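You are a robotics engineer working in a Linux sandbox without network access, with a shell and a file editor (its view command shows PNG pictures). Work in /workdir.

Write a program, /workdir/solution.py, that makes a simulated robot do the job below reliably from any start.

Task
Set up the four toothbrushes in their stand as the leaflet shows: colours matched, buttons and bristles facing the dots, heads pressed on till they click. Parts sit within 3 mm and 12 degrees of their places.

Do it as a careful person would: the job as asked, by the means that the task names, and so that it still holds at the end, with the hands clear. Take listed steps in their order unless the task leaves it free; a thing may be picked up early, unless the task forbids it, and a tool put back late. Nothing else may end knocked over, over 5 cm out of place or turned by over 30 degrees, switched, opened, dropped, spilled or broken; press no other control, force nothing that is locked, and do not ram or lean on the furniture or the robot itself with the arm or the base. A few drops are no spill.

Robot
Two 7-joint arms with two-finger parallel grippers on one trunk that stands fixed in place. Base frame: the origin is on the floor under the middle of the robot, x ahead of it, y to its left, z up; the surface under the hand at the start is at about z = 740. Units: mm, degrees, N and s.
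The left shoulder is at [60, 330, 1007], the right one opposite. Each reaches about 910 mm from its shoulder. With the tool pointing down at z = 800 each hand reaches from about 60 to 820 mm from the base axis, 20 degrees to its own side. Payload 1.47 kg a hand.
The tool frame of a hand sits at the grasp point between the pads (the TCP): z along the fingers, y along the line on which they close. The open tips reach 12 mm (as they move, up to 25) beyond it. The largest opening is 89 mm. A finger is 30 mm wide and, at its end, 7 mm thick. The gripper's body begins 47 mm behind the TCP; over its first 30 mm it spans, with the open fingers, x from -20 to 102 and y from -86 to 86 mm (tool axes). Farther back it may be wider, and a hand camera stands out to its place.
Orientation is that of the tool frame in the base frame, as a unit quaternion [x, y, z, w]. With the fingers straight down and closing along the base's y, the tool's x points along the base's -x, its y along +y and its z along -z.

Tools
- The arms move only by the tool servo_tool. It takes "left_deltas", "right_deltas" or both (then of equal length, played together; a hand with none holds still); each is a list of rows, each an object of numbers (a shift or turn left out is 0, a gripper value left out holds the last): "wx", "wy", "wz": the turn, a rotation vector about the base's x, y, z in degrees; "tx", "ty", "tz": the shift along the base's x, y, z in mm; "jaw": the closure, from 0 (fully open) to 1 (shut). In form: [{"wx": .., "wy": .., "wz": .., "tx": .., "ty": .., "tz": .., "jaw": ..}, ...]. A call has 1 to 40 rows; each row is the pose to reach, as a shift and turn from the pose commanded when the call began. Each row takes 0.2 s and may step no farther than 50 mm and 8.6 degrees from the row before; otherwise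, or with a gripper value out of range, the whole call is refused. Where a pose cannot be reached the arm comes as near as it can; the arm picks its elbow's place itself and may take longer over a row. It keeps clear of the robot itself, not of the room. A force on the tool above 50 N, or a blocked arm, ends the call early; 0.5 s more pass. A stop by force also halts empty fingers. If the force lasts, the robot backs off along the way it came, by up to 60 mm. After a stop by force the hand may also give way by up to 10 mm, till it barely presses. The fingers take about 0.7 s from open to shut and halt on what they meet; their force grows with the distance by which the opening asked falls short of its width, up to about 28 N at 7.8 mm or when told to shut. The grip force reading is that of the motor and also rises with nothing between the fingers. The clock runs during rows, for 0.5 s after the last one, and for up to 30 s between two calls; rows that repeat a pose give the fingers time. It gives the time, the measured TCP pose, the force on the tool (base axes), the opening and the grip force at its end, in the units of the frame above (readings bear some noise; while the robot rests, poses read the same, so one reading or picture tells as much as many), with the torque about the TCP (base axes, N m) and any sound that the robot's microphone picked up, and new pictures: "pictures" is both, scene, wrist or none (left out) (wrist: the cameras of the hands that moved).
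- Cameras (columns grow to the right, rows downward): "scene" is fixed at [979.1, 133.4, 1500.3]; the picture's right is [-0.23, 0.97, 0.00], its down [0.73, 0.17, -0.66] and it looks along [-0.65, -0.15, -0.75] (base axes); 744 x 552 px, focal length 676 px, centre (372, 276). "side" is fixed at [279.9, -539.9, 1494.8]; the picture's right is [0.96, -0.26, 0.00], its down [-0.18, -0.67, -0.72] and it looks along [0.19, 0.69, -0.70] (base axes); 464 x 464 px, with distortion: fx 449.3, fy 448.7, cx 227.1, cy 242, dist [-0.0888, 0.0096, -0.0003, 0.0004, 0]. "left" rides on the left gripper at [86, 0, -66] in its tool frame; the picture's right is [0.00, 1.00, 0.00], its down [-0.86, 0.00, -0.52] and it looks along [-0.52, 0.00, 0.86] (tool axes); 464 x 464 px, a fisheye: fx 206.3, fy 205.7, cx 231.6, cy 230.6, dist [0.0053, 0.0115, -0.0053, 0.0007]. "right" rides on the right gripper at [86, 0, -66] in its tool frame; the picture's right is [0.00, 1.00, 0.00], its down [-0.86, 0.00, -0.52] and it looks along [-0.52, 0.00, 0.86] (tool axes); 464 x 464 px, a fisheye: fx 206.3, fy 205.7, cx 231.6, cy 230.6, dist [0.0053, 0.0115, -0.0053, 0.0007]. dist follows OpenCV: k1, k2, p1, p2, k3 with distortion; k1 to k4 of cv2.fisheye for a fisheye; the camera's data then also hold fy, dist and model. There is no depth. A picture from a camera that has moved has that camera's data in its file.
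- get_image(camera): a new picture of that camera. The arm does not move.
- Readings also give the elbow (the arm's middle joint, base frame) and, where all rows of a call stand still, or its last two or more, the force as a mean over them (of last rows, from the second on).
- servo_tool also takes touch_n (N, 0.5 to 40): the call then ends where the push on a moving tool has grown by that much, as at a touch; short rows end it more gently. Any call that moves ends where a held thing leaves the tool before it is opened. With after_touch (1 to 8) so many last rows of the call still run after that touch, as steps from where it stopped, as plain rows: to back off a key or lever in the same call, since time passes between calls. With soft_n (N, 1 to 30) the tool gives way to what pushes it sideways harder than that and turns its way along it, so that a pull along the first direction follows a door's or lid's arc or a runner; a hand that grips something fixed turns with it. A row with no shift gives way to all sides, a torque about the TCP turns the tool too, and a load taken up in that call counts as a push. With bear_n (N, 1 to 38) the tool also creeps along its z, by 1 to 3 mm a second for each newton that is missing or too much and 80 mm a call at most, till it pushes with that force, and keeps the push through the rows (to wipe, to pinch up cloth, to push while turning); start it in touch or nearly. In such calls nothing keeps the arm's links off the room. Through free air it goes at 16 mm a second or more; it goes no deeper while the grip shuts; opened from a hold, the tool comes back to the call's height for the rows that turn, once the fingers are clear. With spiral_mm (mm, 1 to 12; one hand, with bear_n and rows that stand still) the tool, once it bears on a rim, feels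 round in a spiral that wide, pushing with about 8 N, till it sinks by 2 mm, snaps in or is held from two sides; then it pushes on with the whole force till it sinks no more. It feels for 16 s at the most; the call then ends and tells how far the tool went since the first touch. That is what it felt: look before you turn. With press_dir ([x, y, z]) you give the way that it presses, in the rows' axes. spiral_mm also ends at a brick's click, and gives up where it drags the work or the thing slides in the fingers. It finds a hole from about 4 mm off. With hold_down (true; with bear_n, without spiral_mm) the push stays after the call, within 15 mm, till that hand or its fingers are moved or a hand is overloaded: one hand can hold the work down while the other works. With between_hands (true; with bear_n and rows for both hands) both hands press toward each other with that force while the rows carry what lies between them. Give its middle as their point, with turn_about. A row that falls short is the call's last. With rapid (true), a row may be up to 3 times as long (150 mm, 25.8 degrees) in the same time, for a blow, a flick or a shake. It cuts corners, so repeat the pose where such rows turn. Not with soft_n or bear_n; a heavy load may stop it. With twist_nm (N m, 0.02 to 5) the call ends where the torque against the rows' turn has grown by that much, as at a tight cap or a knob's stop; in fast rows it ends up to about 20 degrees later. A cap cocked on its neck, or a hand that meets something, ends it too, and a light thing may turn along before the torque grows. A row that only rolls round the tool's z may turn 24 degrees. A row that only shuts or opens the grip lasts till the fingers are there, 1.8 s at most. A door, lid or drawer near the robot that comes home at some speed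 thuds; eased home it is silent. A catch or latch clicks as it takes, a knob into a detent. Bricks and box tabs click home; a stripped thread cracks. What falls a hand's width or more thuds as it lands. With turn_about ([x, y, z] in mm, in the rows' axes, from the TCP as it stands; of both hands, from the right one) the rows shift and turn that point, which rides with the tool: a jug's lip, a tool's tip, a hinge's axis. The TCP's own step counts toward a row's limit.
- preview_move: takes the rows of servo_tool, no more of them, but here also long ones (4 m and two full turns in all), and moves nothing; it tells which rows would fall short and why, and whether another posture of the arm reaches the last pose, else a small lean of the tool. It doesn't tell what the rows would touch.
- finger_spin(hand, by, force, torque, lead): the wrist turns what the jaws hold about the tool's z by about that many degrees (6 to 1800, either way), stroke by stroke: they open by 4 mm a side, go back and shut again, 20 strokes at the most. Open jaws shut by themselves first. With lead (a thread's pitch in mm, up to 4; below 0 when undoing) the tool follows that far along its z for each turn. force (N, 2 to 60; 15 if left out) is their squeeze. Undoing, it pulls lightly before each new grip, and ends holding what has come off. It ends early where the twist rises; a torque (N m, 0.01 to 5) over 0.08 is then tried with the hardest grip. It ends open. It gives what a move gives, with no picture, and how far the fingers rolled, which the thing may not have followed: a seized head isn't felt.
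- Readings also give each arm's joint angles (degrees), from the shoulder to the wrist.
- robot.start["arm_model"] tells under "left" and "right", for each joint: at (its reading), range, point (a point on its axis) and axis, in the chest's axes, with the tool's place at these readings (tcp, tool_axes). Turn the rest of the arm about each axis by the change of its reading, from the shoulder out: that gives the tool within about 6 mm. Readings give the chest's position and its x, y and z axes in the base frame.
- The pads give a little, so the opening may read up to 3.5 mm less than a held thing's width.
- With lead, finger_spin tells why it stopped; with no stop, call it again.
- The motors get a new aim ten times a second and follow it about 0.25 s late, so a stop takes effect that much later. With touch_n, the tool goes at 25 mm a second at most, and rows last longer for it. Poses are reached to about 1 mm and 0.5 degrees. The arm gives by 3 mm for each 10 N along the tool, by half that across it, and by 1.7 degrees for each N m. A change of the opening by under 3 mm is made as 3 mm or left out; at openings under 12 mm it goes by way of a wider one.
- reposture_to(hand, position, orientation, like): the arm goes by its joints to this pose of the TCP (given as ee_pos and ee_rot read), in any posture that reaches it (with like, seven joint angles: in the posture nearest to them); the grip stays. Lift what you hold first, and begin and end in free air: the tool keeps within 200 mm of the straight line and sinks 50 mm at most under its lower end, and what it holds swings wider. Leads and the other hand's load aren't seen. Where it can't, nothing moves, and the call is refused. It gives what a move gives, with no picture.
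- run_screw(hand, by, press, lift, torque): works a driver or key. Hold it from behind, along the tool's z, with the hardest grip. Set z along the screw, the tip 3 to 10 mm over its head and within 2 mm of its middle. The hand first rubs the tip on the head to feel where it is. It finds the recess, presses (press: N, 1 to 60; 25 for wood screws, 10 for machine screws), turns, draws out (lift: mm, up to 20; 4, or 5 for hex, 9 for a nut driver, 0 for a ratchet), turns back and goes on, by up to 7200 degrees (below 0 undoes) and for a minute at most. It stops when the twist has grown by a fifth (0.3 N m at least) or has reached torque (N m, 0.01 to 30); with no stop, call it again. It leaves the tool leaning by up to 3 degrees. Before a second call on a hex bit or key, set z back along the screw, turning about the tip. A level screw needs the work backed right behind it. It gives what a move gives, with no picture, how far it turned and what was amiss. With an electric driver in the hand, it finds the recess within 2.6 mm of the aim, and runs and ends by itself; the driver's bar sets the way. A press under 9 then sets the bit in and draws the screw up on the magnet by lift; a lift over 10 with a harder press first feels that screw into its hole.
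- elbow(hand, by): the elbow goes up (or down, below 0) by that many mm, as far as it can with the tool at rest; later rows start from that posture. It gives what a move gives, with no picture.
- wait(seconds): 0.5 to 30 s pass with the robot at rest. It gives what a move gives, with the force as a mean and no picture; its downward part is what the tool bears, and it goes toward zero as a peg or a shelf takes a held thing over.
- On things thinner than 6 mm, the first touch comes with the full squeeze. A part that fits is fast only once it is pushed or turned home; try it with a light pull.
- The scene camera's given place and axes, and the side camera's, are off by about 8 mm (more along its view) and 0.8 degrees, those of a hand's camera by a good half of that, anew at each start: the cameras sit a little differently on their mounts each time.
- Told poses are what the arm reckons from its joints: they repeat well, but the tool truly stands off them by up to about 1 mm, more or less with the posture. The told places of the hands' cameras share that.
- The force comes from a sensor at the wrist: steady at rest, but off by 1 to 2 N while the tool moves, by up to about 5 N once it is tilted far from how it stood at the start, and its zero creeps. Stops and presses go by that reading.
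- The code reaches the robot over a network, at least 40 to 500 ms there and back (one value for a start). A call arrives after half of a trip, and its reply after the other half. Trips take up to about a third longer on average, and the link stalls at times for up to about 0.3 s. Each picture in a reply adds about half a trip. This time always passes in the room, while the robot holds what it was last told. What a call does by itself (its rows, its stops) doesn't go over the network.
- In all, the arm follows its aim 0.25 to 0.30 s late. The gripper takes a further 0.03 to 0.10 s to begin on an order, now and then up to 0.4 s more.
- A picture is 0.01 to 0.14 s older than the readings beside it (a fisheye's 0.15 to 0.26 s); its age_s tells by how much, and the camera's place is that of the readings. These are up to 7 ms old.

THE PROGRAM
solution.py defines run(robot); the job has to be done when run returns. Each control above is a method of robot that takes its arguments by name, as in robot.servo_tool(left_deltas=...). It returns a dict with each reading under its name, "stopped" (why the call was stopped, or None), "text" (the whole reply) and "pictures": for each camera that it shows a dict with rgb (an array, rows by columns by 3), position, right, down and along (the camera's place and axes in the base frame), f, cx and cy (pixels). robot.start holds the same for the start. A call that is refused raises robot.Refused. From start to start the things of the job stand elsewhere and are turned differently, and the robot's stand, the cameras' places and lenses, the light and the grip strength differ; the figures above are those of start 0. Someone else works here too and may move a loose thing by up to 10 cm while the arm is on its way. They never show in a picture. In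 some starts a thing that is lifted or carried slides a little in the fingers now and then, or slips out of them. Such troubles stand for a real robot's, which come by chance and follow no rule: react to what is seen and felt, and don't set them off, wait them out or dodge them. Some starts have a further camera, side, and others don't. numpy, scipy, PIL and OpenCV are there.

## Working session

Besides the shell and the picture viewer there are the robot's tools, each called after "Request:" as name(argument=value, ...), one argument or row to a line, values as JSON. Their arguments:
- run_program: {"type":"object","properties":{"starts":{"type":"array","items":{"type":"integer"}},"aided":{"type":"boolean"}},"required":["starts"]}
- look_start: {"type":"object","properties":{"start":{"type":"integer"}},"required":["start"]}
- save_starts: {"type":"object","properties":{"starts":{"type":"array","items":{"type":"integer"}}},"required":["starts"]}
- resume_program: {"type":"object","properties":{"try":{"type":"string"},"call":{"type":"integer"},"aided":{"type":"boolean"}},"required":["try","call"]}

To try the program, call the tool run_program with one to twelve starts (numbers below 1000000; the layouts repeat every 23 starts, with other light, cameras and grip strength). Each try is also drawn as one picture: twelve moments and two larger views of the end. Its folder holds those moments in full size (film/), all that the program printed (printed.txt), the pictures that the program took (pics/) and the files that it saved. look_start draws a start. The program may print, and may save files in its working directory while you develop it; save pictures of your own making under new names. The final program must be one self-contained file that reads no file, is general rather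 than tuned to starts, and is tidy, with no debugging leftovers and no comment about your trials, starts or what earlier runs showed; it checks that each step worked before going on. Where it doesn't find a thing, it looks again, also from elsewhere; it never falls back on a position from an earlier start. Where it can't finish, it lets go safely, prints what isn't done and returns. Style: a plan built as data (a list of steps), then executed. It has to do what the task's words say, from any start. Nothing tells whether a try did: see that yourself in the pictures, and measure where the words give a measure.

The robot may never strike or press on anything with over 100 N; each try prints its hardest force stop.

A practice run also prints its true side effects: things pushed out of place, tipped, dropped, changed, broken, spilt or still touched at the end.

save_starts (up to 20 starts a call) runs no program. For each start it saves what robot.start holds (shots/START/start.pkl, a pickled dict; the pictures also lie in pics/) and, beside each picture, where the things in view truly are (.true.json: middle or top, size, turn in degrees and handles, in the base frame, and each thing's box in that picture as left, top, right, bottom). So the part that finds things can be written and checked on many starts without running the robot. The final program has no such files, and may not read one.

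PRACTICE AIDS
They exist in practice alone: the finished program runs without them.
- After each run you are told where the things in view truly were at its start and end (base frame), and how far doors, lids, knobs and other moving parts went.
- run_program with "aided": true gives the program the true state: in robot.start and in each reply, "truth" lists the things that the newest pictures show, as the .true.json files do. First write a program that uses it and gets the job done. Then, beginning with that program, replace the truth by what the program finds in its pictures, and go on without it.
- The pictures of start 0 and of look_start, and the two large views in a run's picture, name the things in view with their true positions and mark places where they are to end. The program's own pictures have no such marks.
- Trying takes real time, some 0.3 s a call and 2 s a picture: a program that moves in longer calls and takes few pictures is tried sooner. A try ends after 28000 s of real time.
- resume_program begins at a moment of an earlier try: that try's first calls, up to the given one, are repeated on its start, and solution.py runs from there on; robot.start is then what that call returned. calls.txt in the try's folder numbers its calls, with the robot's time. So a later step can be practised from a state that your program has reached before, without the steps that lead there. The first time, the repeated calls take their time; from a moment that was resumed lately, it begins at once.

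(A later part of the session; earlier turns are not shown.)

```bash
cd /workdir && cat src/i_job.py dev/trace.py dev/lib.py dev/build.py
```

```text
# --------------------------------------------------------------------------------------- the job

Step = namedtuple('Step', 'kind slot')
ATTEMPTS, TAPS = 7, 14
OVERVIEWS = [(600, 0), (650, -100), (560, 120), (700, 0)]
# how far toward the arm's own side of the stand to look, the wrist's roll, where the tool frame
# has that point, and the gap of the fingers
SURVEY = [(0, 30, (-190, 0, 190), 89), (0, 60, (-20, -50, 165), 89), (0, 170, (50, -30, 160), 15),
          (0, 100, (20, 40, 170), 45), (170, 25, (-130, 0, 170), 89)]
SEARCH = [(40, (-60, 0, 200)), (40, (-40, 110, 200)), (130, (0, -60, 200))]


def make_plan(scene):
    """Handles, rings, heads; each from the far end of the row, so the hands work toward the robot."""
    slots = np.argsort(-apply(scene.stand, HOLES)[:, 0])
    return [Step(kind, int(slot)) for kind in (Handle, Ring, Head) for slot in slots]


class Job:
    def __init__(self, robot):
        self.arms = [Arm(robot, side) for side in ('left', 'right')]
        self.arm, self.scene, self.grasp = self.arms[0], None, None

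    # ---- looking round

    def room(self, *but):
        """The known things; while some are unknown, also a floor over the height of a handle."""
        if self.scene and len(self.scene.supplied):
            return self.scene.room(*but)
        return Room(np.zeros((0, 4)), TABLE + BOARD_HEIGHT + SHAFT_TOP, 900)

    def use(self, arm):
        """Work with one arm; the other waits at its side."""
        for other in self.arms:
            if other is not arm and differ(other.aim, other.home, 5, 5):
                other.travel(other.home, self.room())
        self.arm = arm
        return arm

    def look_at(self, point, roll, offset, gap=None):
        arm, room = self.arm, self.room()
        return arm.travel(arm.vantage(np.array(point, float), roll, offset, room), room, gap, look=True)

    def first_sight(self):
        """The stand's rough pose and its colours."""
        height = TABLE + BOARD_HEIGHT + STAND_SIZE[2]
        for arm, place in itertools.product(self.arms, OVERVIEWS):
            self.use(arm)
            found = search_stand([self.look_at((*place, height), 40, (0, 0, 270), FULL_GAP)], ZONE, height)
            if found:
                return found
        raise Mishap('the stand is not to be seen')

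    def survey(self):
        """Find the stand, calibrate both cameras on it and find the parts."""
        stand, colours = self.first_sight()
        views = []
        for arm in self.arms:
            self.use(arm)
            for _ in range(3):
                own = [self.look_at(stand[:3, 3] + Y * aside * arm.sign, *vantage) for aside, *vantage in SURVEY]
                fitted = calibrate(arm.eye, own, stand, colours, ZONE)
                found = fitted is not None and search_stand(own, ZONE, fitted[2, 3])
                if found:
                    break
                stand, colours = search_stand(own[-2:], ZONE, stand[2, 3]) or (stand, colours)
            else:
                raise Mishap(f'the {arm.side} camera cannot be calibrated')
            stand, colours = found
            views += own
        scene = self.scene = Scene(stand, colours)
        scene.measure_stand(own[1:4])
        for part in scene.parts:
            scene.find(part, views, fallen=False)
        scene.supplied = np.array([(*part.pose[:3, 3], 14) for part in scene.known()])

    def search(self, part, near):
        """Look for a part round a point, then all over the board, with either hand."""
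        middle = self.scene.supplied[:, :3].mean(0)
        points = [near] + [middle + shift for shift in (0 * X, -170 * Y, 170 * Y, -150 * X)]
        for point in points:
            point = np.r_[point[:2], self.scene.board]
            self.use(min(self.arms, key=lambda arm: norm(point - arm.shoulder) - 90 * (arm is self.arm)))
            if self.scene.find(part, [self.look_at(point, *vantage, FULL_GAP) for vantage in SEARCH], fallen=True):
                return
        raise Mishap(f'the {part} is not to be seen')

    def search_stand(self):
        """Find the stand again, with whatever is in the hand."""
        scene = self.scene
        views = []
        for vantage in SEARCH:
            views.append(self.look_at(scene.stand[:3, 3], *vantage))
            found = search_stand(views, ZONE, scene.stand[2, 3], lambda view: view.held)
            if found and found[1] == scene.colours:
                scene.place_stand(found[0])
                if scene.measure_stand(views):
                    return
        raise Mishap('the stand is not to be seen')

    # ---- taking a part

    def choose(self, part, slot, taking=None):
        scene = self.scene
        room = scene.room(part, *scene.in_slot(slot))
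        taking = taking or {arm: stances(part, part.pose, arm, room, part.opening) + (arm is not self.arm)
                            for arm in self.arms}
        return choose_grasp(part, taking, scene.seat(part, slot), self.arms, room, lambda: scene.rests(part))

    def pick_part(self, step):
        """The loose part for a step; of the heads, the one that is easiest to bring."""
        loose = [part for part in self.scene.parts if isinstance(part, step.kind) and part.slot is None
                 and (step.kind is Head or part.colour == self.scene.colours[step.slot])]
        for part in loose:
            if part.pose is None:
                self.search(part, part.last_seen)
        return min(loose, key=lambda part: self.choose(part, step.slot).cost) if len(loose) > 1 else loose[0]

    def take(self, part, slot):
        scene = self.scene
        for _ in range(3):
            grasp, believed = self.choose(part, slot), part.pose
            arm = self.use(grasp.arm)
            part.last_seen = believed[:3, 3]
            views = [arm.travel(pose(Z * part.rise) @ believed @ grasp.tool, self.room(), part.opening, look=True)]
            if not scene.measure(part, views, first=True):
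                raise Mishap(f'the {part} is not where it was')
            if not part.keyed:
                part.pose = pose(part.pose[:3, 3], believed[:3, :3])
            if not differ(part.pose, believed, 10, 14):
                break
        arm.move(pose(Z * (part.rise - 8)) @ part.pose @ grasp.tool)
        if arm.move(part.pose @ grasp.tool, stride=5, touch=6, rest=2, look=True):
            raise Mishap(f'the fingers met something on the way to the {part}')
        if not scene.measure(part, views + [arm.view()]):
            raise Mishap(f'the {part} is not between the fingers')
        miss = apply(inv(arm.tool), apply(part.pose, grasp.tool[:3, 3])) * (.5, 1, .5)
        if norm(miss) > .6:
            arm.shift(arm.tool[:3, :3] @ miss)
        arm.follow([arm.aim], gap=0, rest=2)
        if not .72 * part.width < arm.gap < 1.15 * part.width:
            raise Mishap(f'the fingers did not close on the {part}')
        arm.grip = inv(arm.tool) @ part.pose
        arm.grip[1, 3] -= apply(arm.grip, Z * part.edges[0])[1]
        arm.load, part.pose, self.grasp = part, None, grasp
        arm.shift(Z * (part.lead + 10), stride=15)

    # ---- putting it in its place

    def measure_grip(self, view):
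        """Refine the pose of the part in the hand."""
        arm, part = self.arm, self.arm.load
        pivot = turn(Z * SPINS[self.grasp.spin]) @ pose(Z * (part.edges[0] + 5))
        doubt = (1, .4, .4, .7 * part.keyed, 1 * part.keyed, 2 * part.keyed)
        found = fit(part.pieces, part.feature, view.tool @ arm.grip, [view], doubt, stages=(.7, .4, 0, 0, 0), pivot=pivot)
        arm.grip = inv(view.tool) @ found.pose
        view.held = [apply(found.pose, outline(part.pieces))]

    def line_up(self, part, slot):
        """Bring the held part over its seat, measuring both on the way. Gives the seat's pose."""
        arm, scene = self.arm, self.scene
        spin = turn(Z * wrap(yaw_of(self.grasp.goal) - yaw_of(scene.stand)))
        views = []
        for height in (32, 10):
            over = pose(Z * (part.lead + height)) @ scene.seat(part, slot) @ spin @ inv(arm.grip)
            if views:
                arm.move(over, stride=12, rest=2, look=True)
            else:
                arm.travel(over, self.room(), look=True)
            views.append(arm.view())
            self.measure_grip(views[-1])
            if not (scene.measure_stand(views) if isinstance(part, Handle) else scene.measure_handle(slot, views)):
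                arm.shift(Z * 20)
                self.search_stand()
                raise Mishap('the stand is not where it was')
        return scene.seat(part, slot) @ spin

    def feel_in(self, part, seat):
        """Lower the held part till it is past the rim; after a miss, try the likeliest place left."""
        arm = self.arm
        offsets = level_grid(((-4, 4.1), (-4, 4.1)), 0, .2)
        sight = unit((arm.view().camera - seat)[:3, 3] * (1, 1, 0))
        chance = (1 + (offsets @ sight / 1.2) ** 2 + (offsets @ np.cross(Z, sight) / .7) ** 2) ** -2.5
        for _ in range(TAPS):
            best = offsets.reshape(-1, 3)[blur(chance, part.play / .4).argmax()]
            arm.home_in(pose(best) @ seat, (part.rim + 5, part.rim + 2.5, -3))
            landed = (arm.held - seat)[:3, 3]
            if landed[2] < part.rim - 3.5:
                return
            chance = chance * (.03 + ramp(norm(offsets - landed * (1, 1, 0), axis=-1) / part.play, .7, 1.3))
            arm.shift(Z * 6)
        raise Mishap(f'the {part} does not go on')

    def let_go(self):
        arm, part = self.arm, self.arm.load
        part.pose, part.views, arm.load = arm.held, [], None
        arm.follow([arm.aim], gap=arm.gap + part.release - part.width, rest=1)
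        arm.shift(Z * part.rise, stride=20, rest=2, look=True)
        return arm.view()

    def set_down(self, rest):
        arm = self.arm
        arm.travel(pose(Z * 30) @ rest @ inv(arm.grip), self.room())
        arm.home_in(rest, (-6,))
        self.let_go()

    def give(self, slot):
        arm, part, scene = self.arm, self.arm.load, self.scene
        as_held = np.full((len(SPINS), len(holds(type(part))[1])), np.inf)
        as_held[self.grasp.spin, self.grasp.hold] = 0
        self.grasp = self.choose(part, slot, {arm: as_held})
        if not self.grasp.final:
            return self.set_down(self.grasp.goal)
        seat = self.line_up(part, slot)
        self.feel_in(part, seat)
        if (arm.held - seat)[2, 3] > 2:
            arm.press(part.push, (arm.held - seat)[2, 3] + 6)
        fast = arm.clicked or not isinstance(part, Head)
        view = self.let_go()
        part.last_seen = seat[:3, 3]
        if not scene.measure_seated(part, slot, [view]):
            raise Mishap(f'the {part} is not in its place')
        if not fast:
            raise Mishap(f'the {part} has not clicked')
        part.slot = slot

    # ---- the steps

    def recover(self):
        """After a mishap, free the hand of what it has lost and lift it clear."""
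        arm = self.arm
        if arm.load and arm.gap < .5 * arm.load.width:
            arm.load.last_seen, arm.load = arm.tool[:3, 3], None
        if not arm.load and arm.gap < 30:
            arm.follow([arm.aim], gap=36)
        if self.room().clearance(arm.tool[None], arm.gap)[0][0] < 25 or arm.tool[2, 3] < self.scene.board + 100:
            arm.shift(Z * 60, stride=15)

    def carry_out(self, step):
        for _ in range(ATTEMPTS):
            try:
                if not self.arm.load:
                    self.take(self.pick_part(step), step.slot)
                self.give(step.slot)
            except Mishap as mishap:
                print(mishap)
                self.recover()
            if self.scene.in_slot(step.slot, step.kind):
                return True
        return False


def run(robot):
    job = Job(robot)
    job.survey()
    for step in make_plan(job.scene):
        if not job.carry_out(step):
            print('not done:', step)
            break
    job.use(None)

import pickle as _pk, time as _time, traceback as _tb
_LOG=[]; _OUT=open('out.txt','w'); _S={}
def _say(*a): print(*a,file=_OUT,flush=True)
def _r(a,n=1): return '['+' '.join('%.*f'%(n,x) for x in np.ravel(a))+']'
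def _truth(frame):
    T=_S.get('truth') or []
    if not T: return ''
    def mid(t): return np.array(t['centre'])
    best=min(T,key=lambda t:norm(mid(t)-frame[:3,3]) if _S.get('word','') in t['name'] else 1e9)
    return ' true %s %s yaw%.0f tilt%s z%s'%(best['name'][:14],_r(best['centre'][:2],0),wrap(best['yaw']-90),best['tilt'],_r(best['foot_top_z'],0))
_read=Arm.read
def _read2(self,o):
    _read(self,o)
    if not hasattr(self,'aim'): return
    import inspect
    who=[f.function for f in inspect.stack(0)[2:7] if f.function not in('follow','move','shift','_w','carry_out','<listcomp>')][:2]
    if o.get('truth'): _S['truth']=o['truth']
    _LOG.append(('/'.join(who),o))
    _say('%d %s t%.0f %s %s F%s g%.1f %s %s'%(len(_LOG),self.side[0],o['t'],'/'.join(who),_r(as_stance(self.tool)),_r(self.force),self.gap,(o['stopped'] or '')[17:75],o.get('heard') or ''),
         'held '+_r(self.held[:3,3]) if self.load else '')
Arm.read=_read2
_fit=fit; _FITS=[]
def fit(pieces,feature,guess,views,doubt,hiding=lambda view:(),stages=(2,2,1,.5,0,0,0,0),pivot=pose()):
    f=_fit(pieces,feature,guess,views,doubt,hiding,stages,pivot)
    import inspect
    who=inspect.stack(0)[1].function
    if 'sightings' not in who:
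        name=[k for k,v in globals().items() if v is pieces and k.isupper()]; name=name[0] if name else 'body'
        _S['word']='stand' if 'STAND' in name else 'handle' if 'HANDLE' in name else 'ring' if 'RING' in name else 'head'
        idx=[[i for i,(_,o) in enumerate(_LOG) if v.eye.side in o.get('pictures',{}) and o['pictures'][v.eye.side] is v.picture][0] for v in views]
        if name!='body':
            _FITS.append(dict(who=who,name=name,guess=guess,views=idx,side=[v.eye.side for v in views],doubt=doubt,hiding=[[np.float32(b[cv2.convexHull(v.project(b).astype(np.float32),returnPoints=False).ravel()]) for b in hiding(v)] for v in views],stages=stages,pivot=pivot,fit=tuple(f),call=len(_LOG),colour=_S.get('colour')))
            d=inv(guess@pivot)@f.pose@pivot
            _say('      %s %s %s yaw%.0f lean%.1f d%s%s m%.2f s%.2f'%(who,name,_r(f.pose[:3,3]),yaw_of(f.pose),lean_of(f.pose),_r(d[:3,3]),_r(rotvec(d)),f.match,f.sharp)+(_truth(f.pose) if who!='identify' else ''))
    return f
def _wrap(cls,name,before=None,after=None):
    old=getattr(cls,name)
    def _w(self,*a,**k):
        if before: before(self,*a,**k)
        r=old(self,*a,**k)
        if after: after(self,r,*a,**k)
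        return r
    setattr(cls,name,_w)
def _col(self,part,*a,**k): _S['colour']=part.colour
for _n in('find','measure','measure_seated'): _wrap(Scene,_n,_col)
_wrap(Scene,'measure_handle',lambda s,slot,v:_S.update(colour=s.colours[slot]))
_wrap(Job,'measure_grip',lambda s,v:_S.update(colour=s.arm.load.colour))
_wrap(Job,'take',lambda s,p,slot:_say('== take',p,'slot',slot))
_TAPS=[]
def _fi(s,p,seat): _say('   seat',_r(seat[:3,3]),'cost %.1f'%s.grasp.cost,'tilt %.0f'%(180-lean_of(s.grasp.tool)),'spin',SPINS[s.grasp.spin]); _TAPS.append([type(p).__name__[:2],0,len(_LOG),seat,s.arm.grip,s.arm.side])
_wrap(Job,'feel_in',_fi)
def _hi(s,r,goal,h):
    if _TAPS and len(h)>1: _TAPS[-1][1]+=1
_wrap(Arm,'home_in',None,_hi)
_wrap(Job,'recover',lambda s:_say('!! recover',_tb.format_exc().strip().splitlines()[-1]))
_init=Job.__init__
def _init2(self,robot): _init(self,robot); _S['job']=self
Job.__init__=_init2
_run=run
def run(robot):
    _pk.dump(robot.start,open('start.pkl','wb'))
    try: _run(robot)
    finally:
        job=_S['job']
        _pk.dump(_LOG,open('log.pkl','wb'))
        _pk.dump(dict(fits=_FITS,taps=_TAPS,eyes={a.side:(a.eye.mount,a.eye.gain) for a in job.arms}),open('fits.pkl','wb'))
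        print('taps',' '.join('%s%d'%tuple(t[:2]) for t in _TAPS))
import pickle,glob,sys,time,os
for _f in sorted(glob.glob('/workdir/src/[a-z]_*.py')): exec(compile(open(_f).read(),_f,'exec'),globals())
np.set_printoptions(precision=2,suppress=True,linewidth=200)
def load(run):
    d=glob.glob(f'/workdir/runs/{run}')[0]
    L=pickle.load(open(d+'/log.pkl','rb'))
    st=pickle.load(open(d+'/start.pkl','rb')) if os.path.exists(d+'/start.pkl') else pickle.load(open('/workdir/shots/0/start.pkl','rb'))
    return st,L
def tpose(t,z=None):
    return upright([*t['centre'][:2],t['foot_top_z'][0] if z is None else z],t['yaw']-90)
def overlay(view,pieces,frame,sc=5,margin=10,hiding=(),size=None):
    p=Patch(view,pieces,frame,tinted("blue"),lambda v:hiding,margin)
    if p.free.size==0: return np.zeros((size or 50,size or 50,3),np.uint8)
    I=cv2.resize(np.clip(np.sqrt(p.light*300),0,255)**.8*255**.2,None,fx=sc,fy=sc,interpolation=cv2.INTER_CUBIC); I=np.clip(I,0,255).astype(np.uint8)
    sh=cv2.resize(p.draw(pieces,frame,.3),None,fx=sc,fy=sc,interpolation=cv2.INTER_CUBIC).argmax(-1).astype(np.uint8)
    e=(sh!=np.roll(sh,1,0))|(sh!=np.roll(sh,1,1)); yy,xx=np.indices(e.shape); e&=((xx//2+yy//2)%2==0)
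    I[e]=(255,0,0); f=cv2.resize(p.free,None,fx=sc,fy=sc,interpolation=0); I[(f==0)&((xx+yy)%9==0)]=(0,120,255)
    if size:
        k=size/max(I.shape[:2]); I=cv2.resize(I,None,fx=k,fy=k,interpolation=cv2.INTER_AREA if k<1 else cv2.INTER_CUBIC)
    return I
def sheet(ims,cols,out='/workdir/v/a.png'):
    rows=[]
    for i in range(0,len(ims),cols):
        r=ims[i:i+cols]; h=max(a.shape[0] for a in r); rows.append(np.hstack([np.pad(a,((0,h-a.shape[0]+2),(0,2),(0,0))) for a in r]))
    w=max(r.shape[1] for r in rows); cv2.imwrite(out,np.vstack([np.pad(r,((0,0),(0,w-r.shape[1]),(0,0))) for r in rows])[...,::-1])

import json
def png_view(run,name,gap=88.8,eye=None):
    side=name.split('_')[1]; j=json.load(open(f'/workdir/runs/{run}/pics/{name}.json')); st=pickle.load(open(f'/workdir/runs/{run}/start.pkl','rb'))
    pic=dict(j); pic['rgb']=cv2.imread(f'/workdir/runs/{run}/pics/{name}.png')[...,::-1].copy(); e=eye or Eye(st,side)
    T=pose(pic['position'],told_axes(pic))@inv(e.told)
    return View({'pictures':{side:pic},side+'_ee_pos':T[:3,3],side+'_finger_gap':gap},e)
import glob,sys
# usage: build.py [extra dev file ...]  -> solution.py
text='\n\n'.join(open(f).read().strip('\n')+'\n' for f in sorted(glob.glob('/workdir/src/[a-z]_*.py'))+sys.argv[1:])
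open('/workdir/solution.py','w').write(text)
```

```bash
cd /workdir && python3 dev/build.py dev/trace.py && python3 -c "import solution" && ls runs | tail -3
```

```text
009_start4
009_start5
009_start7
```

Request:
run_program(
  starts=[0,1,19],
  aided=true,
)

```text
start 0: the program ran to its end; ended at 492 s after 239 calls; force stops 0; side effects: brush head4 is still touched; picture: runs/010_start0/film.png
truly, at the start (base frame, mm): toothbrush stand middle [525.0, 32.0, 770.0], turned -93.0 degrees; blue toothbrush handle middle [417.0, 162.0, 818.0], turned -68.0 degrees; blue marker ring middle [544.0, -189.0, 764.0], turned -93.0 degrees; pink toothbrush handle middle [576.0, 240.0, 818.0], turned -123.0 degrees; pink marker ring middle [479.0, -186.0, 764.0], turned -93.0 degrees; green toothbrush handle middle [508.0, 188.0, 818.0], turned -93.0 degrees; green marker ring middle [547.0, -130.0, 764.0], turned -93.0 degrees; yellow toothbrush handle middle [446.0, 246.0, 818.0], turned -43.0 degrees; yellow marker ring middle [482.0, -126.0, 764.0], turned -93.0 degrees; new brush head middle [399.0, 48.0, 789.0], turned -93.0 degrees; new brush head middle [396.0, -18.0, 789.0], turned -58.0 degrees; new brush head middle [393.0, -81.0, 789.0], turned -118.0 degrees; new brush head middle [389.0, -147.0, 789.0], turned -78.0 degrees; grey work board middle [480.0, 24.0, 753.0], turned -93.0 degrees
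truly, at the end (base frame, mm): toothbrush stand middle [525.0, 32.0, 770.0], turned -93.0 degrees; blue toothbrush handle middle [398.0, 431.0, 978.0], turned -50.0 degrees; blue marker ring middle [399.0, 431.0, 1020.0], turned 94.0 degrees; pink toothbrush handle middle [533.0, 57.0, 828.0], turned -94.0 degrees; pink marker ring middle [532.0, 57.0, 870.0], turned 64.0 degrees; green toothbrush handle middle [530.0, 6.0, 828.0], turned 82.0 degrees; green marker ring middle [530.0, 6.0, 870.0], turned 15.0 degrees; yellow toothbrush handle middle [528.0, -47.0, 828.0], turned -96.0 degrees; yellow marker ring middle [528.0, -47.0, 870.0], turned 60.0 degrees; new brush head middle [399.0, 48.0, 789.0], turned -93.0 degrees; new brush head middle [396.0, -18.0, 789.0], turned -58.0 degrees; new brush head middle [393.0, -81.0, 789.0], turned -118.0 degrees; new brush head middle [397.0, 430.0, 1066.0], turned -60.0 degrees; boat funnel middle [495.0, 635.0, 762.0], turned -90.0 degrees; boat funnel middle [495.0, 690.0, 762.0], turned -90.0 degrees; funnel crown middle [415.0, 711.0, 746.0], turned -90.0 degrees
the teal head is not in its place
the stand is not where it was
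the stand is not where it was
the stand is not where it was
the stand is not where it was
the stand is not where it was
the stand is not where it was
not done: Step(kind=<class '<run_path>.Head'>, slot=0)
taps Ha4 Ha1 Ha9 Ha4 Ri2 Ri1 Ri1 Ri1 He1

start 1: the program crashed; ended at 537 s after 209 calls; force stops 0; side effects: none; picture: runs/010_start1/film.png
truly, at the start (base frame, mm): toothbrush stand middle [695.0, -47.0, 770.0], turned 149.0 degrees; blue toothbrush handle middle [568.0, 117.0, 818.0], turned -63.0 degrees; blue marker ring middle [725.0, -223.0, 764.0], turned -88.0 degrees; pink toothbrush handle middle [719.0, 208.0, 818.0], turned -118.0 degrees; pink marker ring middle [660.0, -225.0, 764.0], turned -88.0 degrees; green toothbrush handle middle [656.0, 150.0, 818.0], turned -88.0 degrees; green marker ring middle [723.0, -163.0, 764.0], turned -88.0 degrees; yellow toothbrush handle middle [589.0, 203.0, 818.0], turned -38.0 degrees; yellow marker ring middle [658.0, -165.0, 764.0], turned -88.0 degrees; new brush head middle [560.0, 2.0, 789.0], turned -88.0 degrees; new brush head middle [562.0, -65.0, 789.0], turned -53.0 degrees; new brush head middle [565.0, -127.0, 789.0], turned -113.0 degrees; new brush head middle [567.0, -194.0, 789.0], turned -73.0 degrees
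truly, at the end (base frame, mm): toothbrush stand middle [695.0, -46.0, 770.0], turned 149.0 degrees; blue toothbrush handle middle [758.0, -91.0, 828.0], turned 149.0 degrees; blue marker ring middle [758.0, -92.0, 870.0], turned -24.0 degrees; pink toothbrush handle middle [714.0, -65.0, 828.0], turned 153.0 degrees; pink marker ring middle [714.0, -65.0, 870.0], turned -19.0 degrees; green toothbrush handle middle [669.0, -38.0, 828.0], turned 152.0 degrees; green marker ring middle [669.0, -38.0, 870.0], turned -95.0 degrees; yellow toothbrush handle middle [624.0, -12.0, 828.0], turned 150.0 degrees; yellow marker ring middle [624.0, -12.0, 870.0], turned -68.0 degrees; new brush head middle [560.0, 2.0, 789.0], turned -88.0 degrees; new brush head middle [670.0, -36.0, 912.0], turned 146.0 degrees; new brush head middle [759.0, -89.0, 912.0], turned 152.0 degrees; new brush head middle [715.0, -64.0, 912.0], turned 137.0 degrees
the right arm fell short
the right arm fell short
the right arm fell short
the right arm fell short
the right arm fell short
the right arm fell short
the right arm fell short
not done: Step(kind=<class '<run_path>.Head'>, slot=3)
taps Ha1 Ha1 Ha1 Ha1 Ri2 Ri1 Ri1 Ri1 He1 He1 He1
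Traceback (most recent call last):
  File "solution.py", line 1420, in run
    try: _run(robot)
         ~~~~^^^^^^^
  File "solution.py", line 1356, in run
    job.use(None)
    ~~~~~~~^^^^^^
  File "solution.py", line 1132, in use
    other.travel(other.home, self.room())
    ~~~~~~~~~~~~^^^^^^^^^^^^^^^^^^^^^^^^^
  File "solution.py", line 916, in travel
    raise Mishap(f'the {self.side} arm fell short')
<run_path>.Mishap: the right arm fell short

start 19: the program ran to its end; ended at 638 s after 293 calls; force stops 0; side effects: none; picture: runs/010_start19/film.png
truly, at the start (base frame, mm): toothbrush stand middle [685.0, -122.0, 770.0], turned -89.0 degrees; blue toothbrush handle middle [569.0, 2.0, 818.0], turned -64.0 degrees; blue marker ring middle [717.0, -342.0, 764.0], turned -89.0 degrees; pink toothbrush handle middle [723.0, 89.0, 818.0], turned -119.0 degrees; pink marker ring middle [652.0, -342.0, 764.0], turned -89.0 degrees; green toothbrush handle middle [658.0, 33.0, 818.0], turned -89.0 degrees; green marker ring middle [717.0, -282.0, 764.0], turned -89.0 degrees; yellow toothbrush handle middle [593.0, 87.0, 818.0], turned -39.0 degrees; yellow marker ring middle [652.0, -282.0, 764.0], turned -89.0 degrees; new brush head middle [558.0, -113.0, 789.0], turned -89.0 degrees; new brush head middle [559.0, -179.0, 789.0], turned -54.0 degrees; new brush head middle [559.0, -242.0, 789.0], turned -114.0 degrees; new brush head middle [560.0, -309.0, 789.0], turned -74.0 degrees; funnel crown middle [565.0, 611.0, 746.0], turned -90.0 degrees; funnel crown middle [565.0, 673.0, 746.0], turned -90.0 degrees; boat funnel middle [645.0, 535.0, 762.0], turned -90.0 degrees
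truly, at the end (base frame, mm): toothbrush stand middle [685.0, -122.0, 770.0], turned -89.0 degrees; blue toothbrush handle middle [690.0, -44.0, 828.0], turned -87.0 degrees; blue marker ring middle [690.0, -44.0, 870.0], turned -6.0 degrees; pink toothbrush handle middle [691.0, -96.0, 828.0], turned -89.0 degrees; pink marker ring middle [691.0, -97.0, 870.0], turned 150.0 degrees; green toothbrush handle middle [691.0, -148.0, 828.0], turned -85.0 degrees; green marker ring middle [691.0, -148.0, 870.0], turned -109.0 degrees; yellow toothbrush handle middle [691.0, -200.0, 828.0], turned -91.0 degrees; yellow marker ring middle [691.0, -200.0, 870.0], turned 12.0 degrees; new brush head middle [689.0, -200.0, 913.0], turned -76.0 degrees; new brush head middle [689.0, -148.0, 912.0], turned -80.0 degrees; new brush head middle [688.0, -44.0, 912.0], turned -86.0 degrees; new brush head middle [689.0, -97.0, 912.0], turned -77.0 degrees; funnel crown middle [565.0, 611.0, 746.0], turned -90.0 degrees; boat funnel middle [645.0, 535.0, 762.0], turned -90.0 degrees; boat funnel middle [645.0, 590.0, 762.0], turned -90.0 degrees
taps Ha5 Ha12 Ha1 Ha7 Ri1 Ri1 Ri1 Ri1 He1 He1 He1 He1
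```

View /workdir/runs/010_start19/film.png

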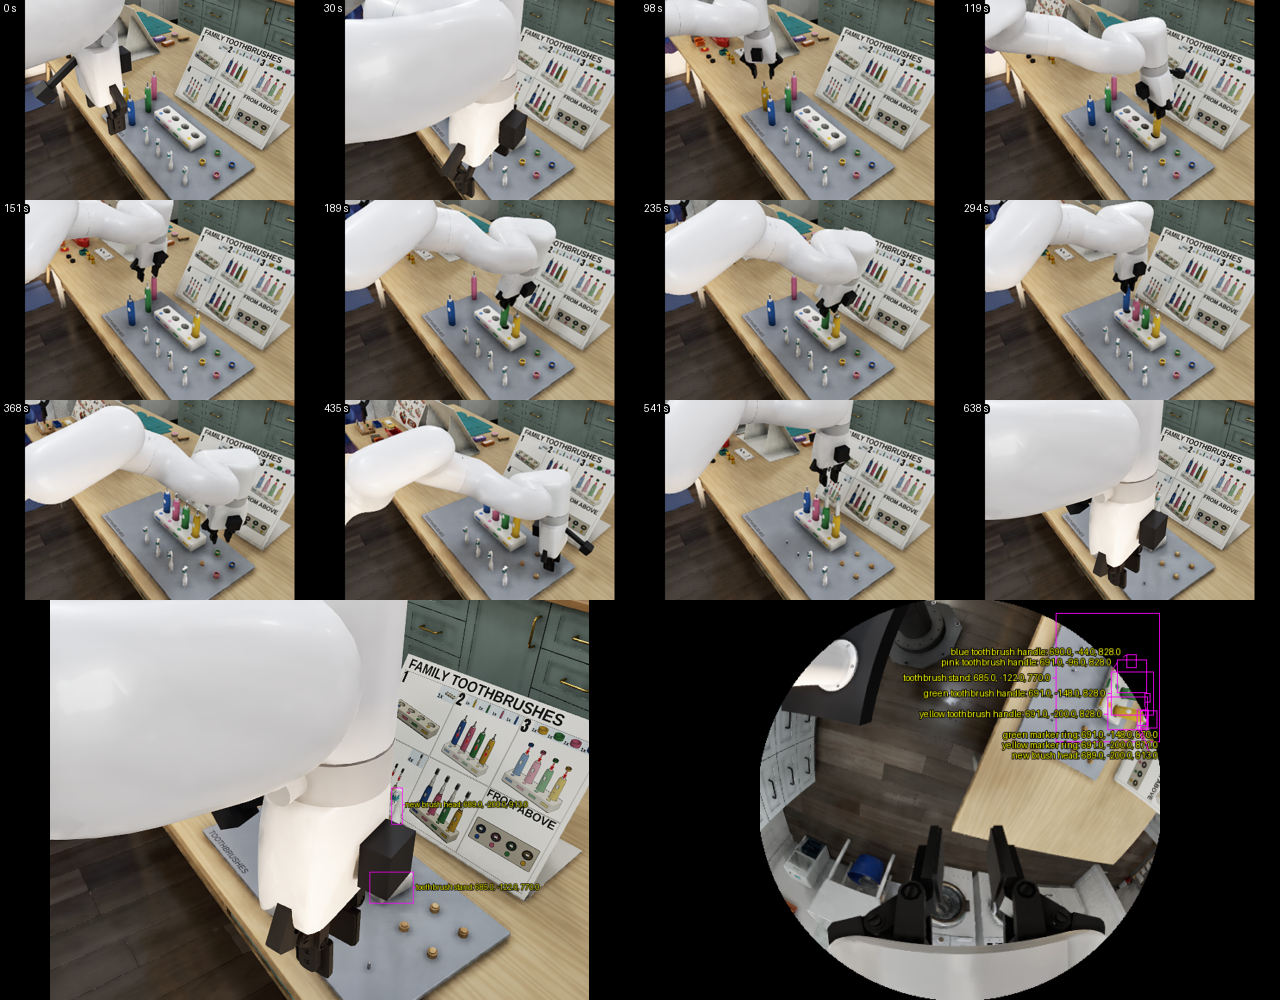

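```bash
cd /workdir && grep -v identify runs/010_start19/out.txt | cut -c1-190 | sed -n 1,130p
```

```text
1 r t3 travel/use [399.5 -430.1 1060.1 0.1 0.2 -69.8] F[-0.2 0.2 0.3] g88.7   
2 l t8 travel/look_at [486.1 296.1 1059.0 -0.1 0.3 -159.8] F[0.2 0.0 0.0] g88.7   
3 l t13 travel/look_at [567.1 57.8 1058.7 0.2 0.1 40.2] F[0.1 0.0 0.1] g88.7   
4 l t15 travel/look_at [582.7 10.1 1058.1 0.1 0.1 8.6] F[0.1 0.2 0.3] g88.7   
5 l t19 travel/look_at [491.0 -104.7 977.7 0.2 -0.0 -6.5] F[0.0 0.2 0.1] g88.7   
6 l t21 travel/look_at [593.2 -52.3 953.3 0.0 -0.1 23.7] F[-0.1 0.0 0.1] g88.7   
7 l t26 travel/look_at [574.5 -75.0 947.9 0.2 0.2 133.7] F[0.0 0.2 0.2] g14.5   
8 l t30 travel/look_at [611.4 -42.8 957.8 0.0 -0.3 63.8] F[0.3 0.4 0.0] g44.4   
9 l t33 travel/look_at [549.5 43.7 958.0 0.1 -0.1 0.2] F[0.0 0.0 -0.1] g88.7   
10 l t48 travel/use [399.9 430.4 1060.4 0.0 0.2 70.0] F[0.0 0.0 0.0] g88.7   
11 r t52 travel/look_at [497.7 -83.7 977.6 0.1 -0.0 -11.5] F[-0.3 -0.4 0.0] g88.7   
12 r t54 travel/look_at [635.6 -146.2 951.6 -0.1 0.0 -41.5] F[-0.1 -0.3 -0.2] g88.7   
13 r t59 travel/look_at [625.4 -119.3 947.6 0.3 -0.1 -151.3] F[0.2 -0.4 -0.1] g14.8   
14 r t63 travel/look_at [688.2 -148.6 957.4 -0.1 -0.1 -81.6] F[0.2 -0.5 0.3] g44.9   
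15 r t66 travel/look_at [563.1 -244.4 957.4 -0.0 -0.1 -21.7] F[0.0 -0.2 0.0] g88.7   
      measure_stand STAND_TOP [685.1 -120.2 789.2] yaw-179 lean0.0 d[0.9 0.2 -0.2][0.0 0.0 0.6] m0.96 s0.98 true toothbrush sta [685 -122] yaw-179 tilt0 z[752 788]
== take yellow handle slot 3
16 r t98 travel/take [590.0 84.7 925.7 6.3 -5.0 -129.4] F[0.5 -0.2 0.2] g50.0   
      measure HANDLE [592.4 88.8 752.6] yaw-129 lean0.0 d[-0.3 -0.0 0.8][0.0 0.0 0.7] m0.85 s0.90 true yellow toothbr [593 87] yaw-129 tilt0 z[752 884]
17 r t101 take/run [589.8 86.3 919.1 6.3 -5.0 -128.9] F[0.2 0.1 -0.1] g50.0   
18 r t104 take/run [590.1 86.0 865.3 6.3 -5.0 -128.9] F[0.2 -0.2 -0.1] g50.0   
      measure HANDLE [592.9 88.9 753.1] yaw-128 lean0.0 d[-0.4 0.2 0.6][0.0 0.0 1.0] m0.90 s0.94 true yellow toothbr [593 87] yaw-129 tilt0 z[752 884]
19 r t106 take/run [590.1 86.1 865.4 6.3 -5.0 -128.9] F[0.2 -0.1 -0.1] g25.7   
20 r t108 take [589.8 85.8 901.5 6.3 -5.0 -128.9] F[0.4 -0.4 -0.5] g25.7   held [592.2 88.9 789.2]
21 r t113 travel/line_up [688.0 -198.0 933.5 -0.0 -7.9 179.9] F[0.4 -0.4 -0.5] g25.7   held [691.7 -198.1 821.2]
      measure_grip HANDLE [687.5 -198.5 820.9] yaw-179 lean2.3 d[-0.7 0.0 -0.4][-0.1 2.0 0.3] m0.89 s0.90 true yellow toothbr [691 -200] yaw179 tilt0 z[820 952]
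      measure_stand STAND_TOP [685.2 -119.8 788.9] yaw-179 lean0.0 d[-0.1 -0.4 -0.3][0.0 0.0 0.1] m0.94 s0.96 true toothbrush sta [685 -122] yaw-179 tilt0 z[752 788]
22 r t115 line_up/give [688.0 -198.1 911.2 -0.1 -10.1 179.3] F[0.2 -0.6 -0.8] g25.7   held [692.1 -198.4 798.6]
      measure_grip HANDLE [689.6 -198.8 798.6] yaw-180 lean1.4 d[-0.3 0.0 -0.1][-0.2 1.2 -0.0] m0.91 s0.90 true yellow toothbr [693 -200] yaw179 tilt2 z[798 931]
      measure_stand STAND_TOP [685.2 -119.7 788.8] yaw-179 lean0.0 d[0.0 -0.1 -0.1][0.0 0.0 -0.0] m0.95 s0.96 true toothbrush sta [685 -122] yaw-179 tilt0 z[752 788]
   seat [692.1 -197.6 762.8] cost 0.7 tilt 8 spin 180
23 r t117 home_in/feel_in [687.8 -197.3 906.8 0.6 -11.3 179.8] F[0.4 0.0 -1.0] g25.7   held [691.9 -196.9 794.2]
24 r t118 home_in/feel_in [687.9 -197.7 903.0 0.6 -11.3 179.8] F[0.4 -0.4 -0.8] g25.7   held [692.0 -197.3 790.4]
25 r t119 home_in/feel_in [688.2 -198.0 900.6 0.5 -11.3 179.7] F[0.3 -0.1 0.5] g25.7 (right hand): the force on the tool changed by as much as   held [692.3 -197.6 788.0]
26 r t120 feel_in/give [687.9 -197.8 906.5 0.6 -11.3 179.8] F[0.0 -0.3 -0.9] g25.7   held [692.0 -197.4 793.9]
27 r t122 home_in/feel_in [686.5 -198.0 906.0 0.4 -11.3 179.2] F[0.2 -0.4 -0.8] g25.7   held [690.6 -197.8 793.4]
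28 r t123 home_in/feel_in [686.5 -198.0 903.6 0.5 -11.3 179.2] F[0.3 -0.4 -0.8] g25.7   held [690.6 -197.5 791.0]
29 r t124 home_in/feel_in [686.8 -198.4 900.5 0.4 -11.3 179.2] F[0.3 -0.3 0.2] g25.7 (right hand): the force on the tool changed by as much as   held [690.9 -198.2 787.9]
30 r t125 feel_in/give [686.2 -198.3 906.1 0.5 -11.1 179.2] F[0.1 -0.3 -0.8] g25.7   held [690.1 -197.8 793.5]
31 r t127 home_in/feel_in [690.3 -197.4 905.6 0.6 -11.3 179.8] F[0.1 -0.3 -0.8] g25.7   held [694.4 -197.0 793.0]
32 r t128 home_in/feel_in [689.9 -198.2 903.4 0.5 -11.3 179.7] F[0.4 -0.1 -0.6] g25.7   held [694.0 -197.8 790.8]
33 r t130 home_in/feel_in [690.2 -198.0 900.8 0.4 -11.3 179.7] F[0.8 -0.2 -0.1] g25.7 (right hand): the force on the tool changed by as much as   held [694.3 -197.8 788.2]
34 r t131 feel_in/give [690.0 -198.1 906.4 0.6 -11.1 179.8] F[0.4 0.0 -0.7] g25.7   held [693.9 -197.7 793.8]
35 r t132 home_in/feel_in [687.1 -197.1 906.6 0.5 -11.3 179.7] F[0.4 0.0 -0.7] g25.7   held [691.2 -196.7 794.0]
36 r t133 home_in/feel_in [687.0 -196.9 903.7 0.5 -11.3 179.7] F[0.3 -0.3 -0.6] g25.7   held [691.1 -196.5 791.1]
37 r t135 home_in/feel_in [687.4 -196.7 900.5 0.6 -11.3 179.8] F[0.4 0.1 0.4] g25.7 (right hand): the force on the tool changed by as much as   held [691.5 -196.3 787.9]
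38 r t136 feel_in/give [687.4 -197.0 906.4 0.5 -11.3 179.7] F[0.4 -0.1 -0.9] g25.7   held [691.5 -196.6 793.8]
39 r t137 home_in/feel_in [684.6 -196.7 906.5 0.4 -11.3 179.2] F[0.1 -0.2 -0.8] g25.7   held [688.7 -196.5 793.9]
40 r t138 home_in/feel_in [685.0 -198.1 904.0 0.4 -11.3 179.3] F[0.1 -0.4 -0.8] g25.7   held [689.1 -197.9 791.4]
41 r t141 home_in/feel_in [686.0 -198.3 874.9 0.4 -11.4 179.2] F[1.0 -0.2 0.1] g25.7  (right hand): the force on the tool changed by as much as  held [690.3 -198.1 762.4]
42 r t143 let_go/give [685.0 -197.7 875.0 0.4 -11.4 179.2] F[0.1 -0.2 0.1] g37.2   
43 r t145 let_go/give [685.7 -197.3 937.1 0.4 -11.4 179.2] F[0.3 -0.1 -0.3] g37.2   
      measure_seated SEATED_HANDLE [691.5 -197.5 762.0] yaw178 lean0.2 d[-1.5 -0.4 -0.4][-0.1 -0.3 -2.5] m0.78 s0.83 true yellow toothbr [692 -200] yaw179 tilt0 z[762 894]
== take green handle slot 2
44 r t151 travel/take [657.7 27.9 927.8 15.8 -0.1 -89.6] F[0.1 -0.4 0.2] g50.3   
      measure HANDLE [658.4 34.0 752.6] yaw178 lean0.0 d[-0.2 -0.0 -0.2][0.0 0.0 -2.6] m0.83 s0.83 true green toothbru [658 33] yaw-179 tilt0 z[752 884]
45 r t153 take/run [657.9 27.4 920.2 15.8 -0.7 -92.2] F[0.1 -0.2 0.0] g50.3   
46 r t156 take/run [657.8 27.9 865.3 15.8 -0.7 -92.1] F[0.1 -0.3 0.3] g50.3   
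      measure HANDLE [658.0 34.2 752.2] yaw176 lean0.0 d[0.3 -0.2 -0.3][0.0 0.0 -1.9] m0.87 s0.88 true green toothbru [658 33] yaw-179 tilt0 z[752 884]
47 r t159 take/run [657.9 27.9 865.4 15.8 -0.8 -92.1] F[0.2 -0.4 0.3] g20.7   
48 r t160 take [657.8 27.3 901.4 15.8 -0.7 -92.1] F[0.2 0.1 -0.9] g20.7   held [658.0 33.8 788.2]
49 r t164 travel/line_up [691.0 -151.5 934.0 15.6 0.3 -87.8] F[0.0 -0.5 -0.8] g20.7   held [691.1 -145.5 820.8]
      measure_grip HANDLE [691.6 -148.8 821.0] yaw-179 lean2.0 d[-0.4 0.0 0.1][-0.4 1.8 0.4] m0.79 s0.81 true yellow toothbr [692 -200] yaw179 tilt0 z[762 894]
      measure_stand STAND_TOP [685.3 -120.2 788.5] yaw-179 lean0.0 d[-0.1 0.5 -0.3][0.0 0.0 -0.1] m0.96 s0.96 true toothbrush sta [685 -122] yaw-179 tilt0 z[752 788]
50 r t166 line_up/give [691.3 -152.3 911.6 17.3 0.7 -88.4] F[0.2 -0.3 -0.6] g20.7   held [691.1 -146.2 798.7]
      measure_grip HANDLE [691.6 -150.4 798.8] yaw-180 lean2.6 d[-0.4 -0.1 -0.1][-0.2 2.2 0.2] m0.82 s0.89 true yellow toothbr [692 -200] yaw179 tilt0 z[762 894]
      measure_stand STAND_TOP [685.2 -120.0 788.5] yaw-179 lean0.0 d[0.1 -0.2 -0.0][0.0 0.0 -0.0] m0.96 s0.96 true toothbrush sta [685 -122] yaw-179 tilt0 z[752 788]
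   seat [691.5 -146.0 762.5] cost 2.0 tilt 16 spin 270
51 r t168 home_in/feel_in [691.8 -153.0 906.7 19.7 0.9 -88.3] F[0.0 -0.7 -0.8] g20.7   held [691.5 -146.2 794.1]
52 r t169 home_in/feel_in [691.8 -152.5 903.5 19.7 0.9 -88.3] F[-0.1 -0.6 -0.6] g20.7   held [691.5 -145.7 790.9]
53 r t170 home_in/feel_in [692.4 -152.6 900.3 19.6 0.9 -88.3] F[0.3 -0.4 0.0] g20.7 (right hand): the force on the tool changed by as much as   held [692.3 -146.0 787.6]
54 r t172 feel_in/give [691.9 -152.5 906.3 19.7 0.9 -88.4] F[-0.1 -0.2 -0.7] g20.7   held [691.6 -145.7 793.6]
55 r t173 home_in/feel_in [691.1 -151.9 905.6 19.7 0.9 -88.4] F[0.1 -0.1 -0.5] g20.7   held [690.8 -145.1 792.9]
56 r t174 home_in/feel_in [690.5 -152.8 903.5 19.7 0.9 -88.3] F[-0.2 -0.2 -0.8] g20.7   held [690.2 -146.0 790.9]
57 r t175 home_in/feel_in [691.2 -152.9 900.4 19.7 0.9 -88.3] F[-0.1 -0.4 -0.1] g20.7 (right hand): the force on the tool changed by as much as   held [690.9 -146.1 787.8]
58 r t176 feel_in/give [690.7 -153.3 906.1 19.7 0.9 -88.3] F[0.4 0.0 -0.6] g20.7   held [690.4 -146.5 793.5]
59 r t178 home_in/feel_in [692.6 -150.9 905.9 19.7 0.9 -88.3] F[0.3 -0.3 -0.7] g20.7   held [692.3 -144.1 793.3]
60 r t179 home_in/feel_in [691.4 -150.3 903.2 19.7 0.9 -88.3] F[0.1 -0.3 -0.7] g20.7   held [691.1 -143.5 790.6]
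61 r t180 home_in/feel_in [691.6 -150.0 900.4 19.7 0.9 -88.3] F[0.1 -0.2 0.0] g20.7 (right hand): the force on the tool changed by as much as   held [691.3 -143.2 787.8]
62 r t181 feel_in/give [691.4 -150.4 906.6 19.6 0.9 -88.4] F[0.2 -0.3 -0.4] g20.7   held [691.3 -143.8 793.9]
63 r t183 home_in/feel_in [691.3 -154.5 906.2 19.7 0.9 -88.3] F[-0.2 -0.3 -0.7] g20.7   held [691.0 -147.7 793.6]
64 r t184 home_in/feel_in [692.2 -155.1 903.5 19.7 0.9 -88.3] F[0.0 -0.4 -0.6] g20.7   held [691.9 -148.3 790.9]
65 r t186 home_in/feel_in [692.0 -154.9 900.0 19.7 0.9 -88.3] F[0.0 -0.9 0.1] g20.7 (right hand): the force on the tool changed by as much as   held [691.7 -148.1 787.4]
66 r t187 feel_in/give [692.2 -154.9 905.9 19.5 0.9 -88.4] F[0.2 -0.3 -0.9] g20.7   held [691.9 -148.5 793.2]
67 r t188 home_in/feel_in [691.6 -151.6 906.4 19.7 0.9 -88.3] F[0.0 -0.2 -0.9] g20.7   held [691.3 -144.8 793.8]
68 r t189 home_in/feel_in [691.3 -151.7 903.6 19.7 0.9 -88.3] F[-0.3 -0.2 -0.8] g20.7   held [691.0 -144.9 791.0]
69 r t191 home_in/feel_in [691.5 -151.5 900.4 19.7 0.9 -88.3] F[0.0 -0.4 0.3] g20.7 (right hand): the force on the tool changed by as much as   held [691.2 -144.7 787.8]
70 r t192 feel_in/give [691.7 -151.4 906.2 19.5 0.9 -88.4] F[-0.1 0.0 -0.7] g20.7   held [691.4 -145.0 793.5]
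71 r t193 home_in/feel_in [689.2 -154.4 906.3 19.7 0.9 -88.3] F[-0.1 -0.4 -0.7] g20.7   held [688.9 -147.6 793.7]
72 r t194 home_in/feel_in [690.7 -154.3 903.4 19.9 1.1 -88.1] F[0.0 -0.6 -0.5] g20.7   held [690.3 -147.0 790.8]
73 r t196 home_in/feel_in [691.1 -154.3 900.2 19.9 1.1 -88.0] F[0.3 -0.1 0.5] g20.7 (right hand): the force on the tool changed by as much as   held [690.7 -147.0 787.6]
74 r t197 feel_in/give [690.7 -154.8 906.0 19.9 1.1 -88.0] F[0.2 -0.6 -0.8] g20.7   held [690.3 -147.5 793.4]
75 r t198 home_in/feel_in [693.3 -154.6 905.7 19.9 1.1 -88.0] F[0.3 -0.2 -0.5] g20.7   held [692.9 -147.3 793.1]
76 r t199 home_in/feel_in [693.6 -154.0 903.3 19.9 1.1 -88.0] F[0.3 -0.4 -0.6] g20.7   held [693.2 -146.7 790.7]
77 r t201 home_in/feel_in [693.4 -155.1 899.9 19.9 1.1 -88.0] F[-0.1 -0.3 0.5] g20.7 (right hand): the force on the tool changed by as much as   held [693.0 -147.8 787.3]
78 r t202 feel_in/give [693.4 -154.9 905.9 19.9 1.1 -88.0] F[0.0 -0.2 -0.7] g20.7   held [693.0 -147.6 793.3]
79 r t203 home_in/feel_in [694.0 -150.9 906.0 20.0 0.9 -88.5] F[0.2 -0.4 -0.5] g20.7   held [693.7 -143.5 793.4]
80 r t204 home_in/feel_in [693.2 -151.9 903.4 20.0 1.0 -88.5] F[0.5 -0.2 -0.7] g20.7   held [692.7 -144.6 790.8]
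81 r t206 home_in/feel_in [693.4 -152.1 900.5 20.0 0.9 -88.5] F[0.6 -0.3 -0.3] g20.7 (right hand): the force on the tool changed by as much as   held [693.1 -144.7 787.9]
82 r t207 feel_in/give [693.3 -152.1 906.4 20.0 0.9 -88.5] F[0.3 0.0 -0.9] g20.7   held [693.0 -144.7 793.8]
83 r t208 home_in/feel_in [689.9 -151.1 905.5 19.2 1.0 -88.0] F[0.0 -0.2 -1.0] g20.7   held [689.7 -145.3 792.8]
84 r t210 home_in/feel_in [689.2 -150.0 903.2 19.3 0.9 -88.0] F[0.1 -0.3 -0.3] g20.7   held [689.2 -144.0 790.5]
85 r t211 home_in/feel_in [689.8 -151.0 900.4 19.2 1.0 -88.0] F[0.0 -0.6 0.4] g20.7 (right hand): the force on the tool changed by as much as   held [689.6 -145.2 787.7]
86 r t212 feel_in/give [689.7 -150.6 906.1 19.1 1.1 -88.0] F[-0.1 -0.3 -0.7] g20.7   held [689.3 -144.9 793.4]
87 r t214 home_in/feel_in [691.7 -156.1 906.3 19.9 1.0 -88.0] F[0.2 -0.1 -0.5] g20.7   held [691.5 -149.0 793.7]
88 r t215 home_in/feel_in [691.1 -156.9 903.9 19.9 1.0 -88.0] F[0.2 -0.2 -0.5] g20.7   held [690.9 -149.8 791.3]
89 r t216 home_in/feel_in [691.5 -156.9 899.9 19.9 1.2 -88.0] F[0.4 -0.3 0.2] g20.7 (right hand): the force on the tool changed by as much as   held [691.0 -149.8 787.3]
90 r t218 feel_in/give [691.2 -157.1 905.7 19.9 1.2 -88.0] F[-0.1 0.0 -0.8] g20.7   held [690.7 -150.0 793.1]
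91 r t219 home_in/feel_in [690.0 -149.2 906.3 19.9 0.9 -88.5] F[-0.1 -0.3 -0.6] g20.7   held [689.7 -142.1 793.7]
92 r t220 home_in/feel_in [689.8 -149.0 903.5 19.9 1.0 -88.4] F[0.2 -0.2 -0.8] g20.7   held [689.3 -141.7 790.9]
93 r t222 home_in/feel_in [689.7 -148.8 900.6 19.9 0.9 -88.5] F[0.2 0.1 0.0] g20.7 (right hand): the force on the tool changed by as much as   held [689.4 -141.7 788.0]
94 r t223 feel_in/give [689.7 -148.9 906.0 19.9 1.0 -88.4] F[0.3 -0.3 -0.7] g20.7   held [689.2 -141.6 793.4]
95 r t224 home_in/feel_in [693.7 -157.1 905.7 19.9 1.0 -88.4] F[0.5 -0.1 -0.5] g20.7   held [693.2 -149.8 793.1]
96 r t226 home_in/feel_in [693.6 -157.1 903.2 19.9 1.0 -88.4] F[0.6 -0.6 -0.3] g20.7   held [693.1 -149.8 790.6]
97 r t229 home_in/feel_in [693.4 -156.5 877.2 19.9 1.0 -88.4] F[0.4 -0.6 -0.4] g20.7  (right hand): the force on the tool changed by as much as  held [692.9 -149.2 764.6]
98 r t230 press/give [693.5 -156.7 877.5 20.1 1.0 -88.4] F[-2.1 0.9 4.5] g20.7   held [693.0 -149.1 764.9]
99 r t231 press/give [693.4 -156.5 874.7 20.0 0.9 -88.5] F[-1.8 0.3 3.5] g20.7   held [693.1 -149.1 762.1]
100 r t233 press/give [693.7 -156.3 874.7 20.0 1.1 -88.6] F[-4.1 0.0 7.5] g20.7   held [693.0 -148.9 762.1]
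101 r t234 press/give [693.5 -156.5 874.7 20.2 0.9 -88.5] F[-0.7 1.7 -1.1] g20.7   held [693.2 -148.7 762.1]
102 r t235 let_go/give [694.3 -157.2 875.9 19.8 0.5 -88.4] F[0.4 -0.1 0.1] g32.8   
103 r t237 let_go/give [694.0 -157.2 937.9 19.8 0.5 -88.4] F[0.5 -0.1 -0.2] g32.8   
      measure_seated SEATED_HANDLE [692.7 -148.2 761.3] yaw-180 lean0.7 d[1.0 -1.7 -0.8][1.0 0.5 -0.1] m0.65 s0.85 true green toothbru [691 -148] yaw-175 tilt0 z[762 894]
== take pink handle slot 1
104 r t240 travel/take [717.5 78.3 926.6 20.6 -11.9 -119.9] F[0.2 -0.3 0.2] g49.6   
      measure HANDLE [722.6 90.4 752.4] yaw163 lean0.0 d[-0.3 -0.1 0.7][0.0 0.0 -1.4] m0.89 s0.86 true pink toothbrus [723 89] yaw151 tilt0 z[752 884]
105 r t243 take/run [720.1 79.3 918.9 22.6 -7.0 -106.7] F[0.4 -0.2 -0.1] g49.6   
106 r t247 take/run [720.4 80.0 864.8 22.9 -6.8 -106.7] F[0.2 -0.4 0.1] g49.6   
      measure HANDLE [722.4 90.9 752.9] yaw150 lean0.0 d[0.4 -0.4 0.5][0.0 0.0 -13.0] m0.91 s0.89 true pink toothbrus [723 89] yaw151 tilt0 z[752 884]
107 r t248 take [716.9 80.6 864.9 22.9 -6.8 -106.7] F[0.5 -0.5 -0.1] g49.6   
108 r t250 take/run [716.7 81.3 865.6 22.9 -6.8 -106.7] F[0.5 -0.5 0.1] g20.7   
```

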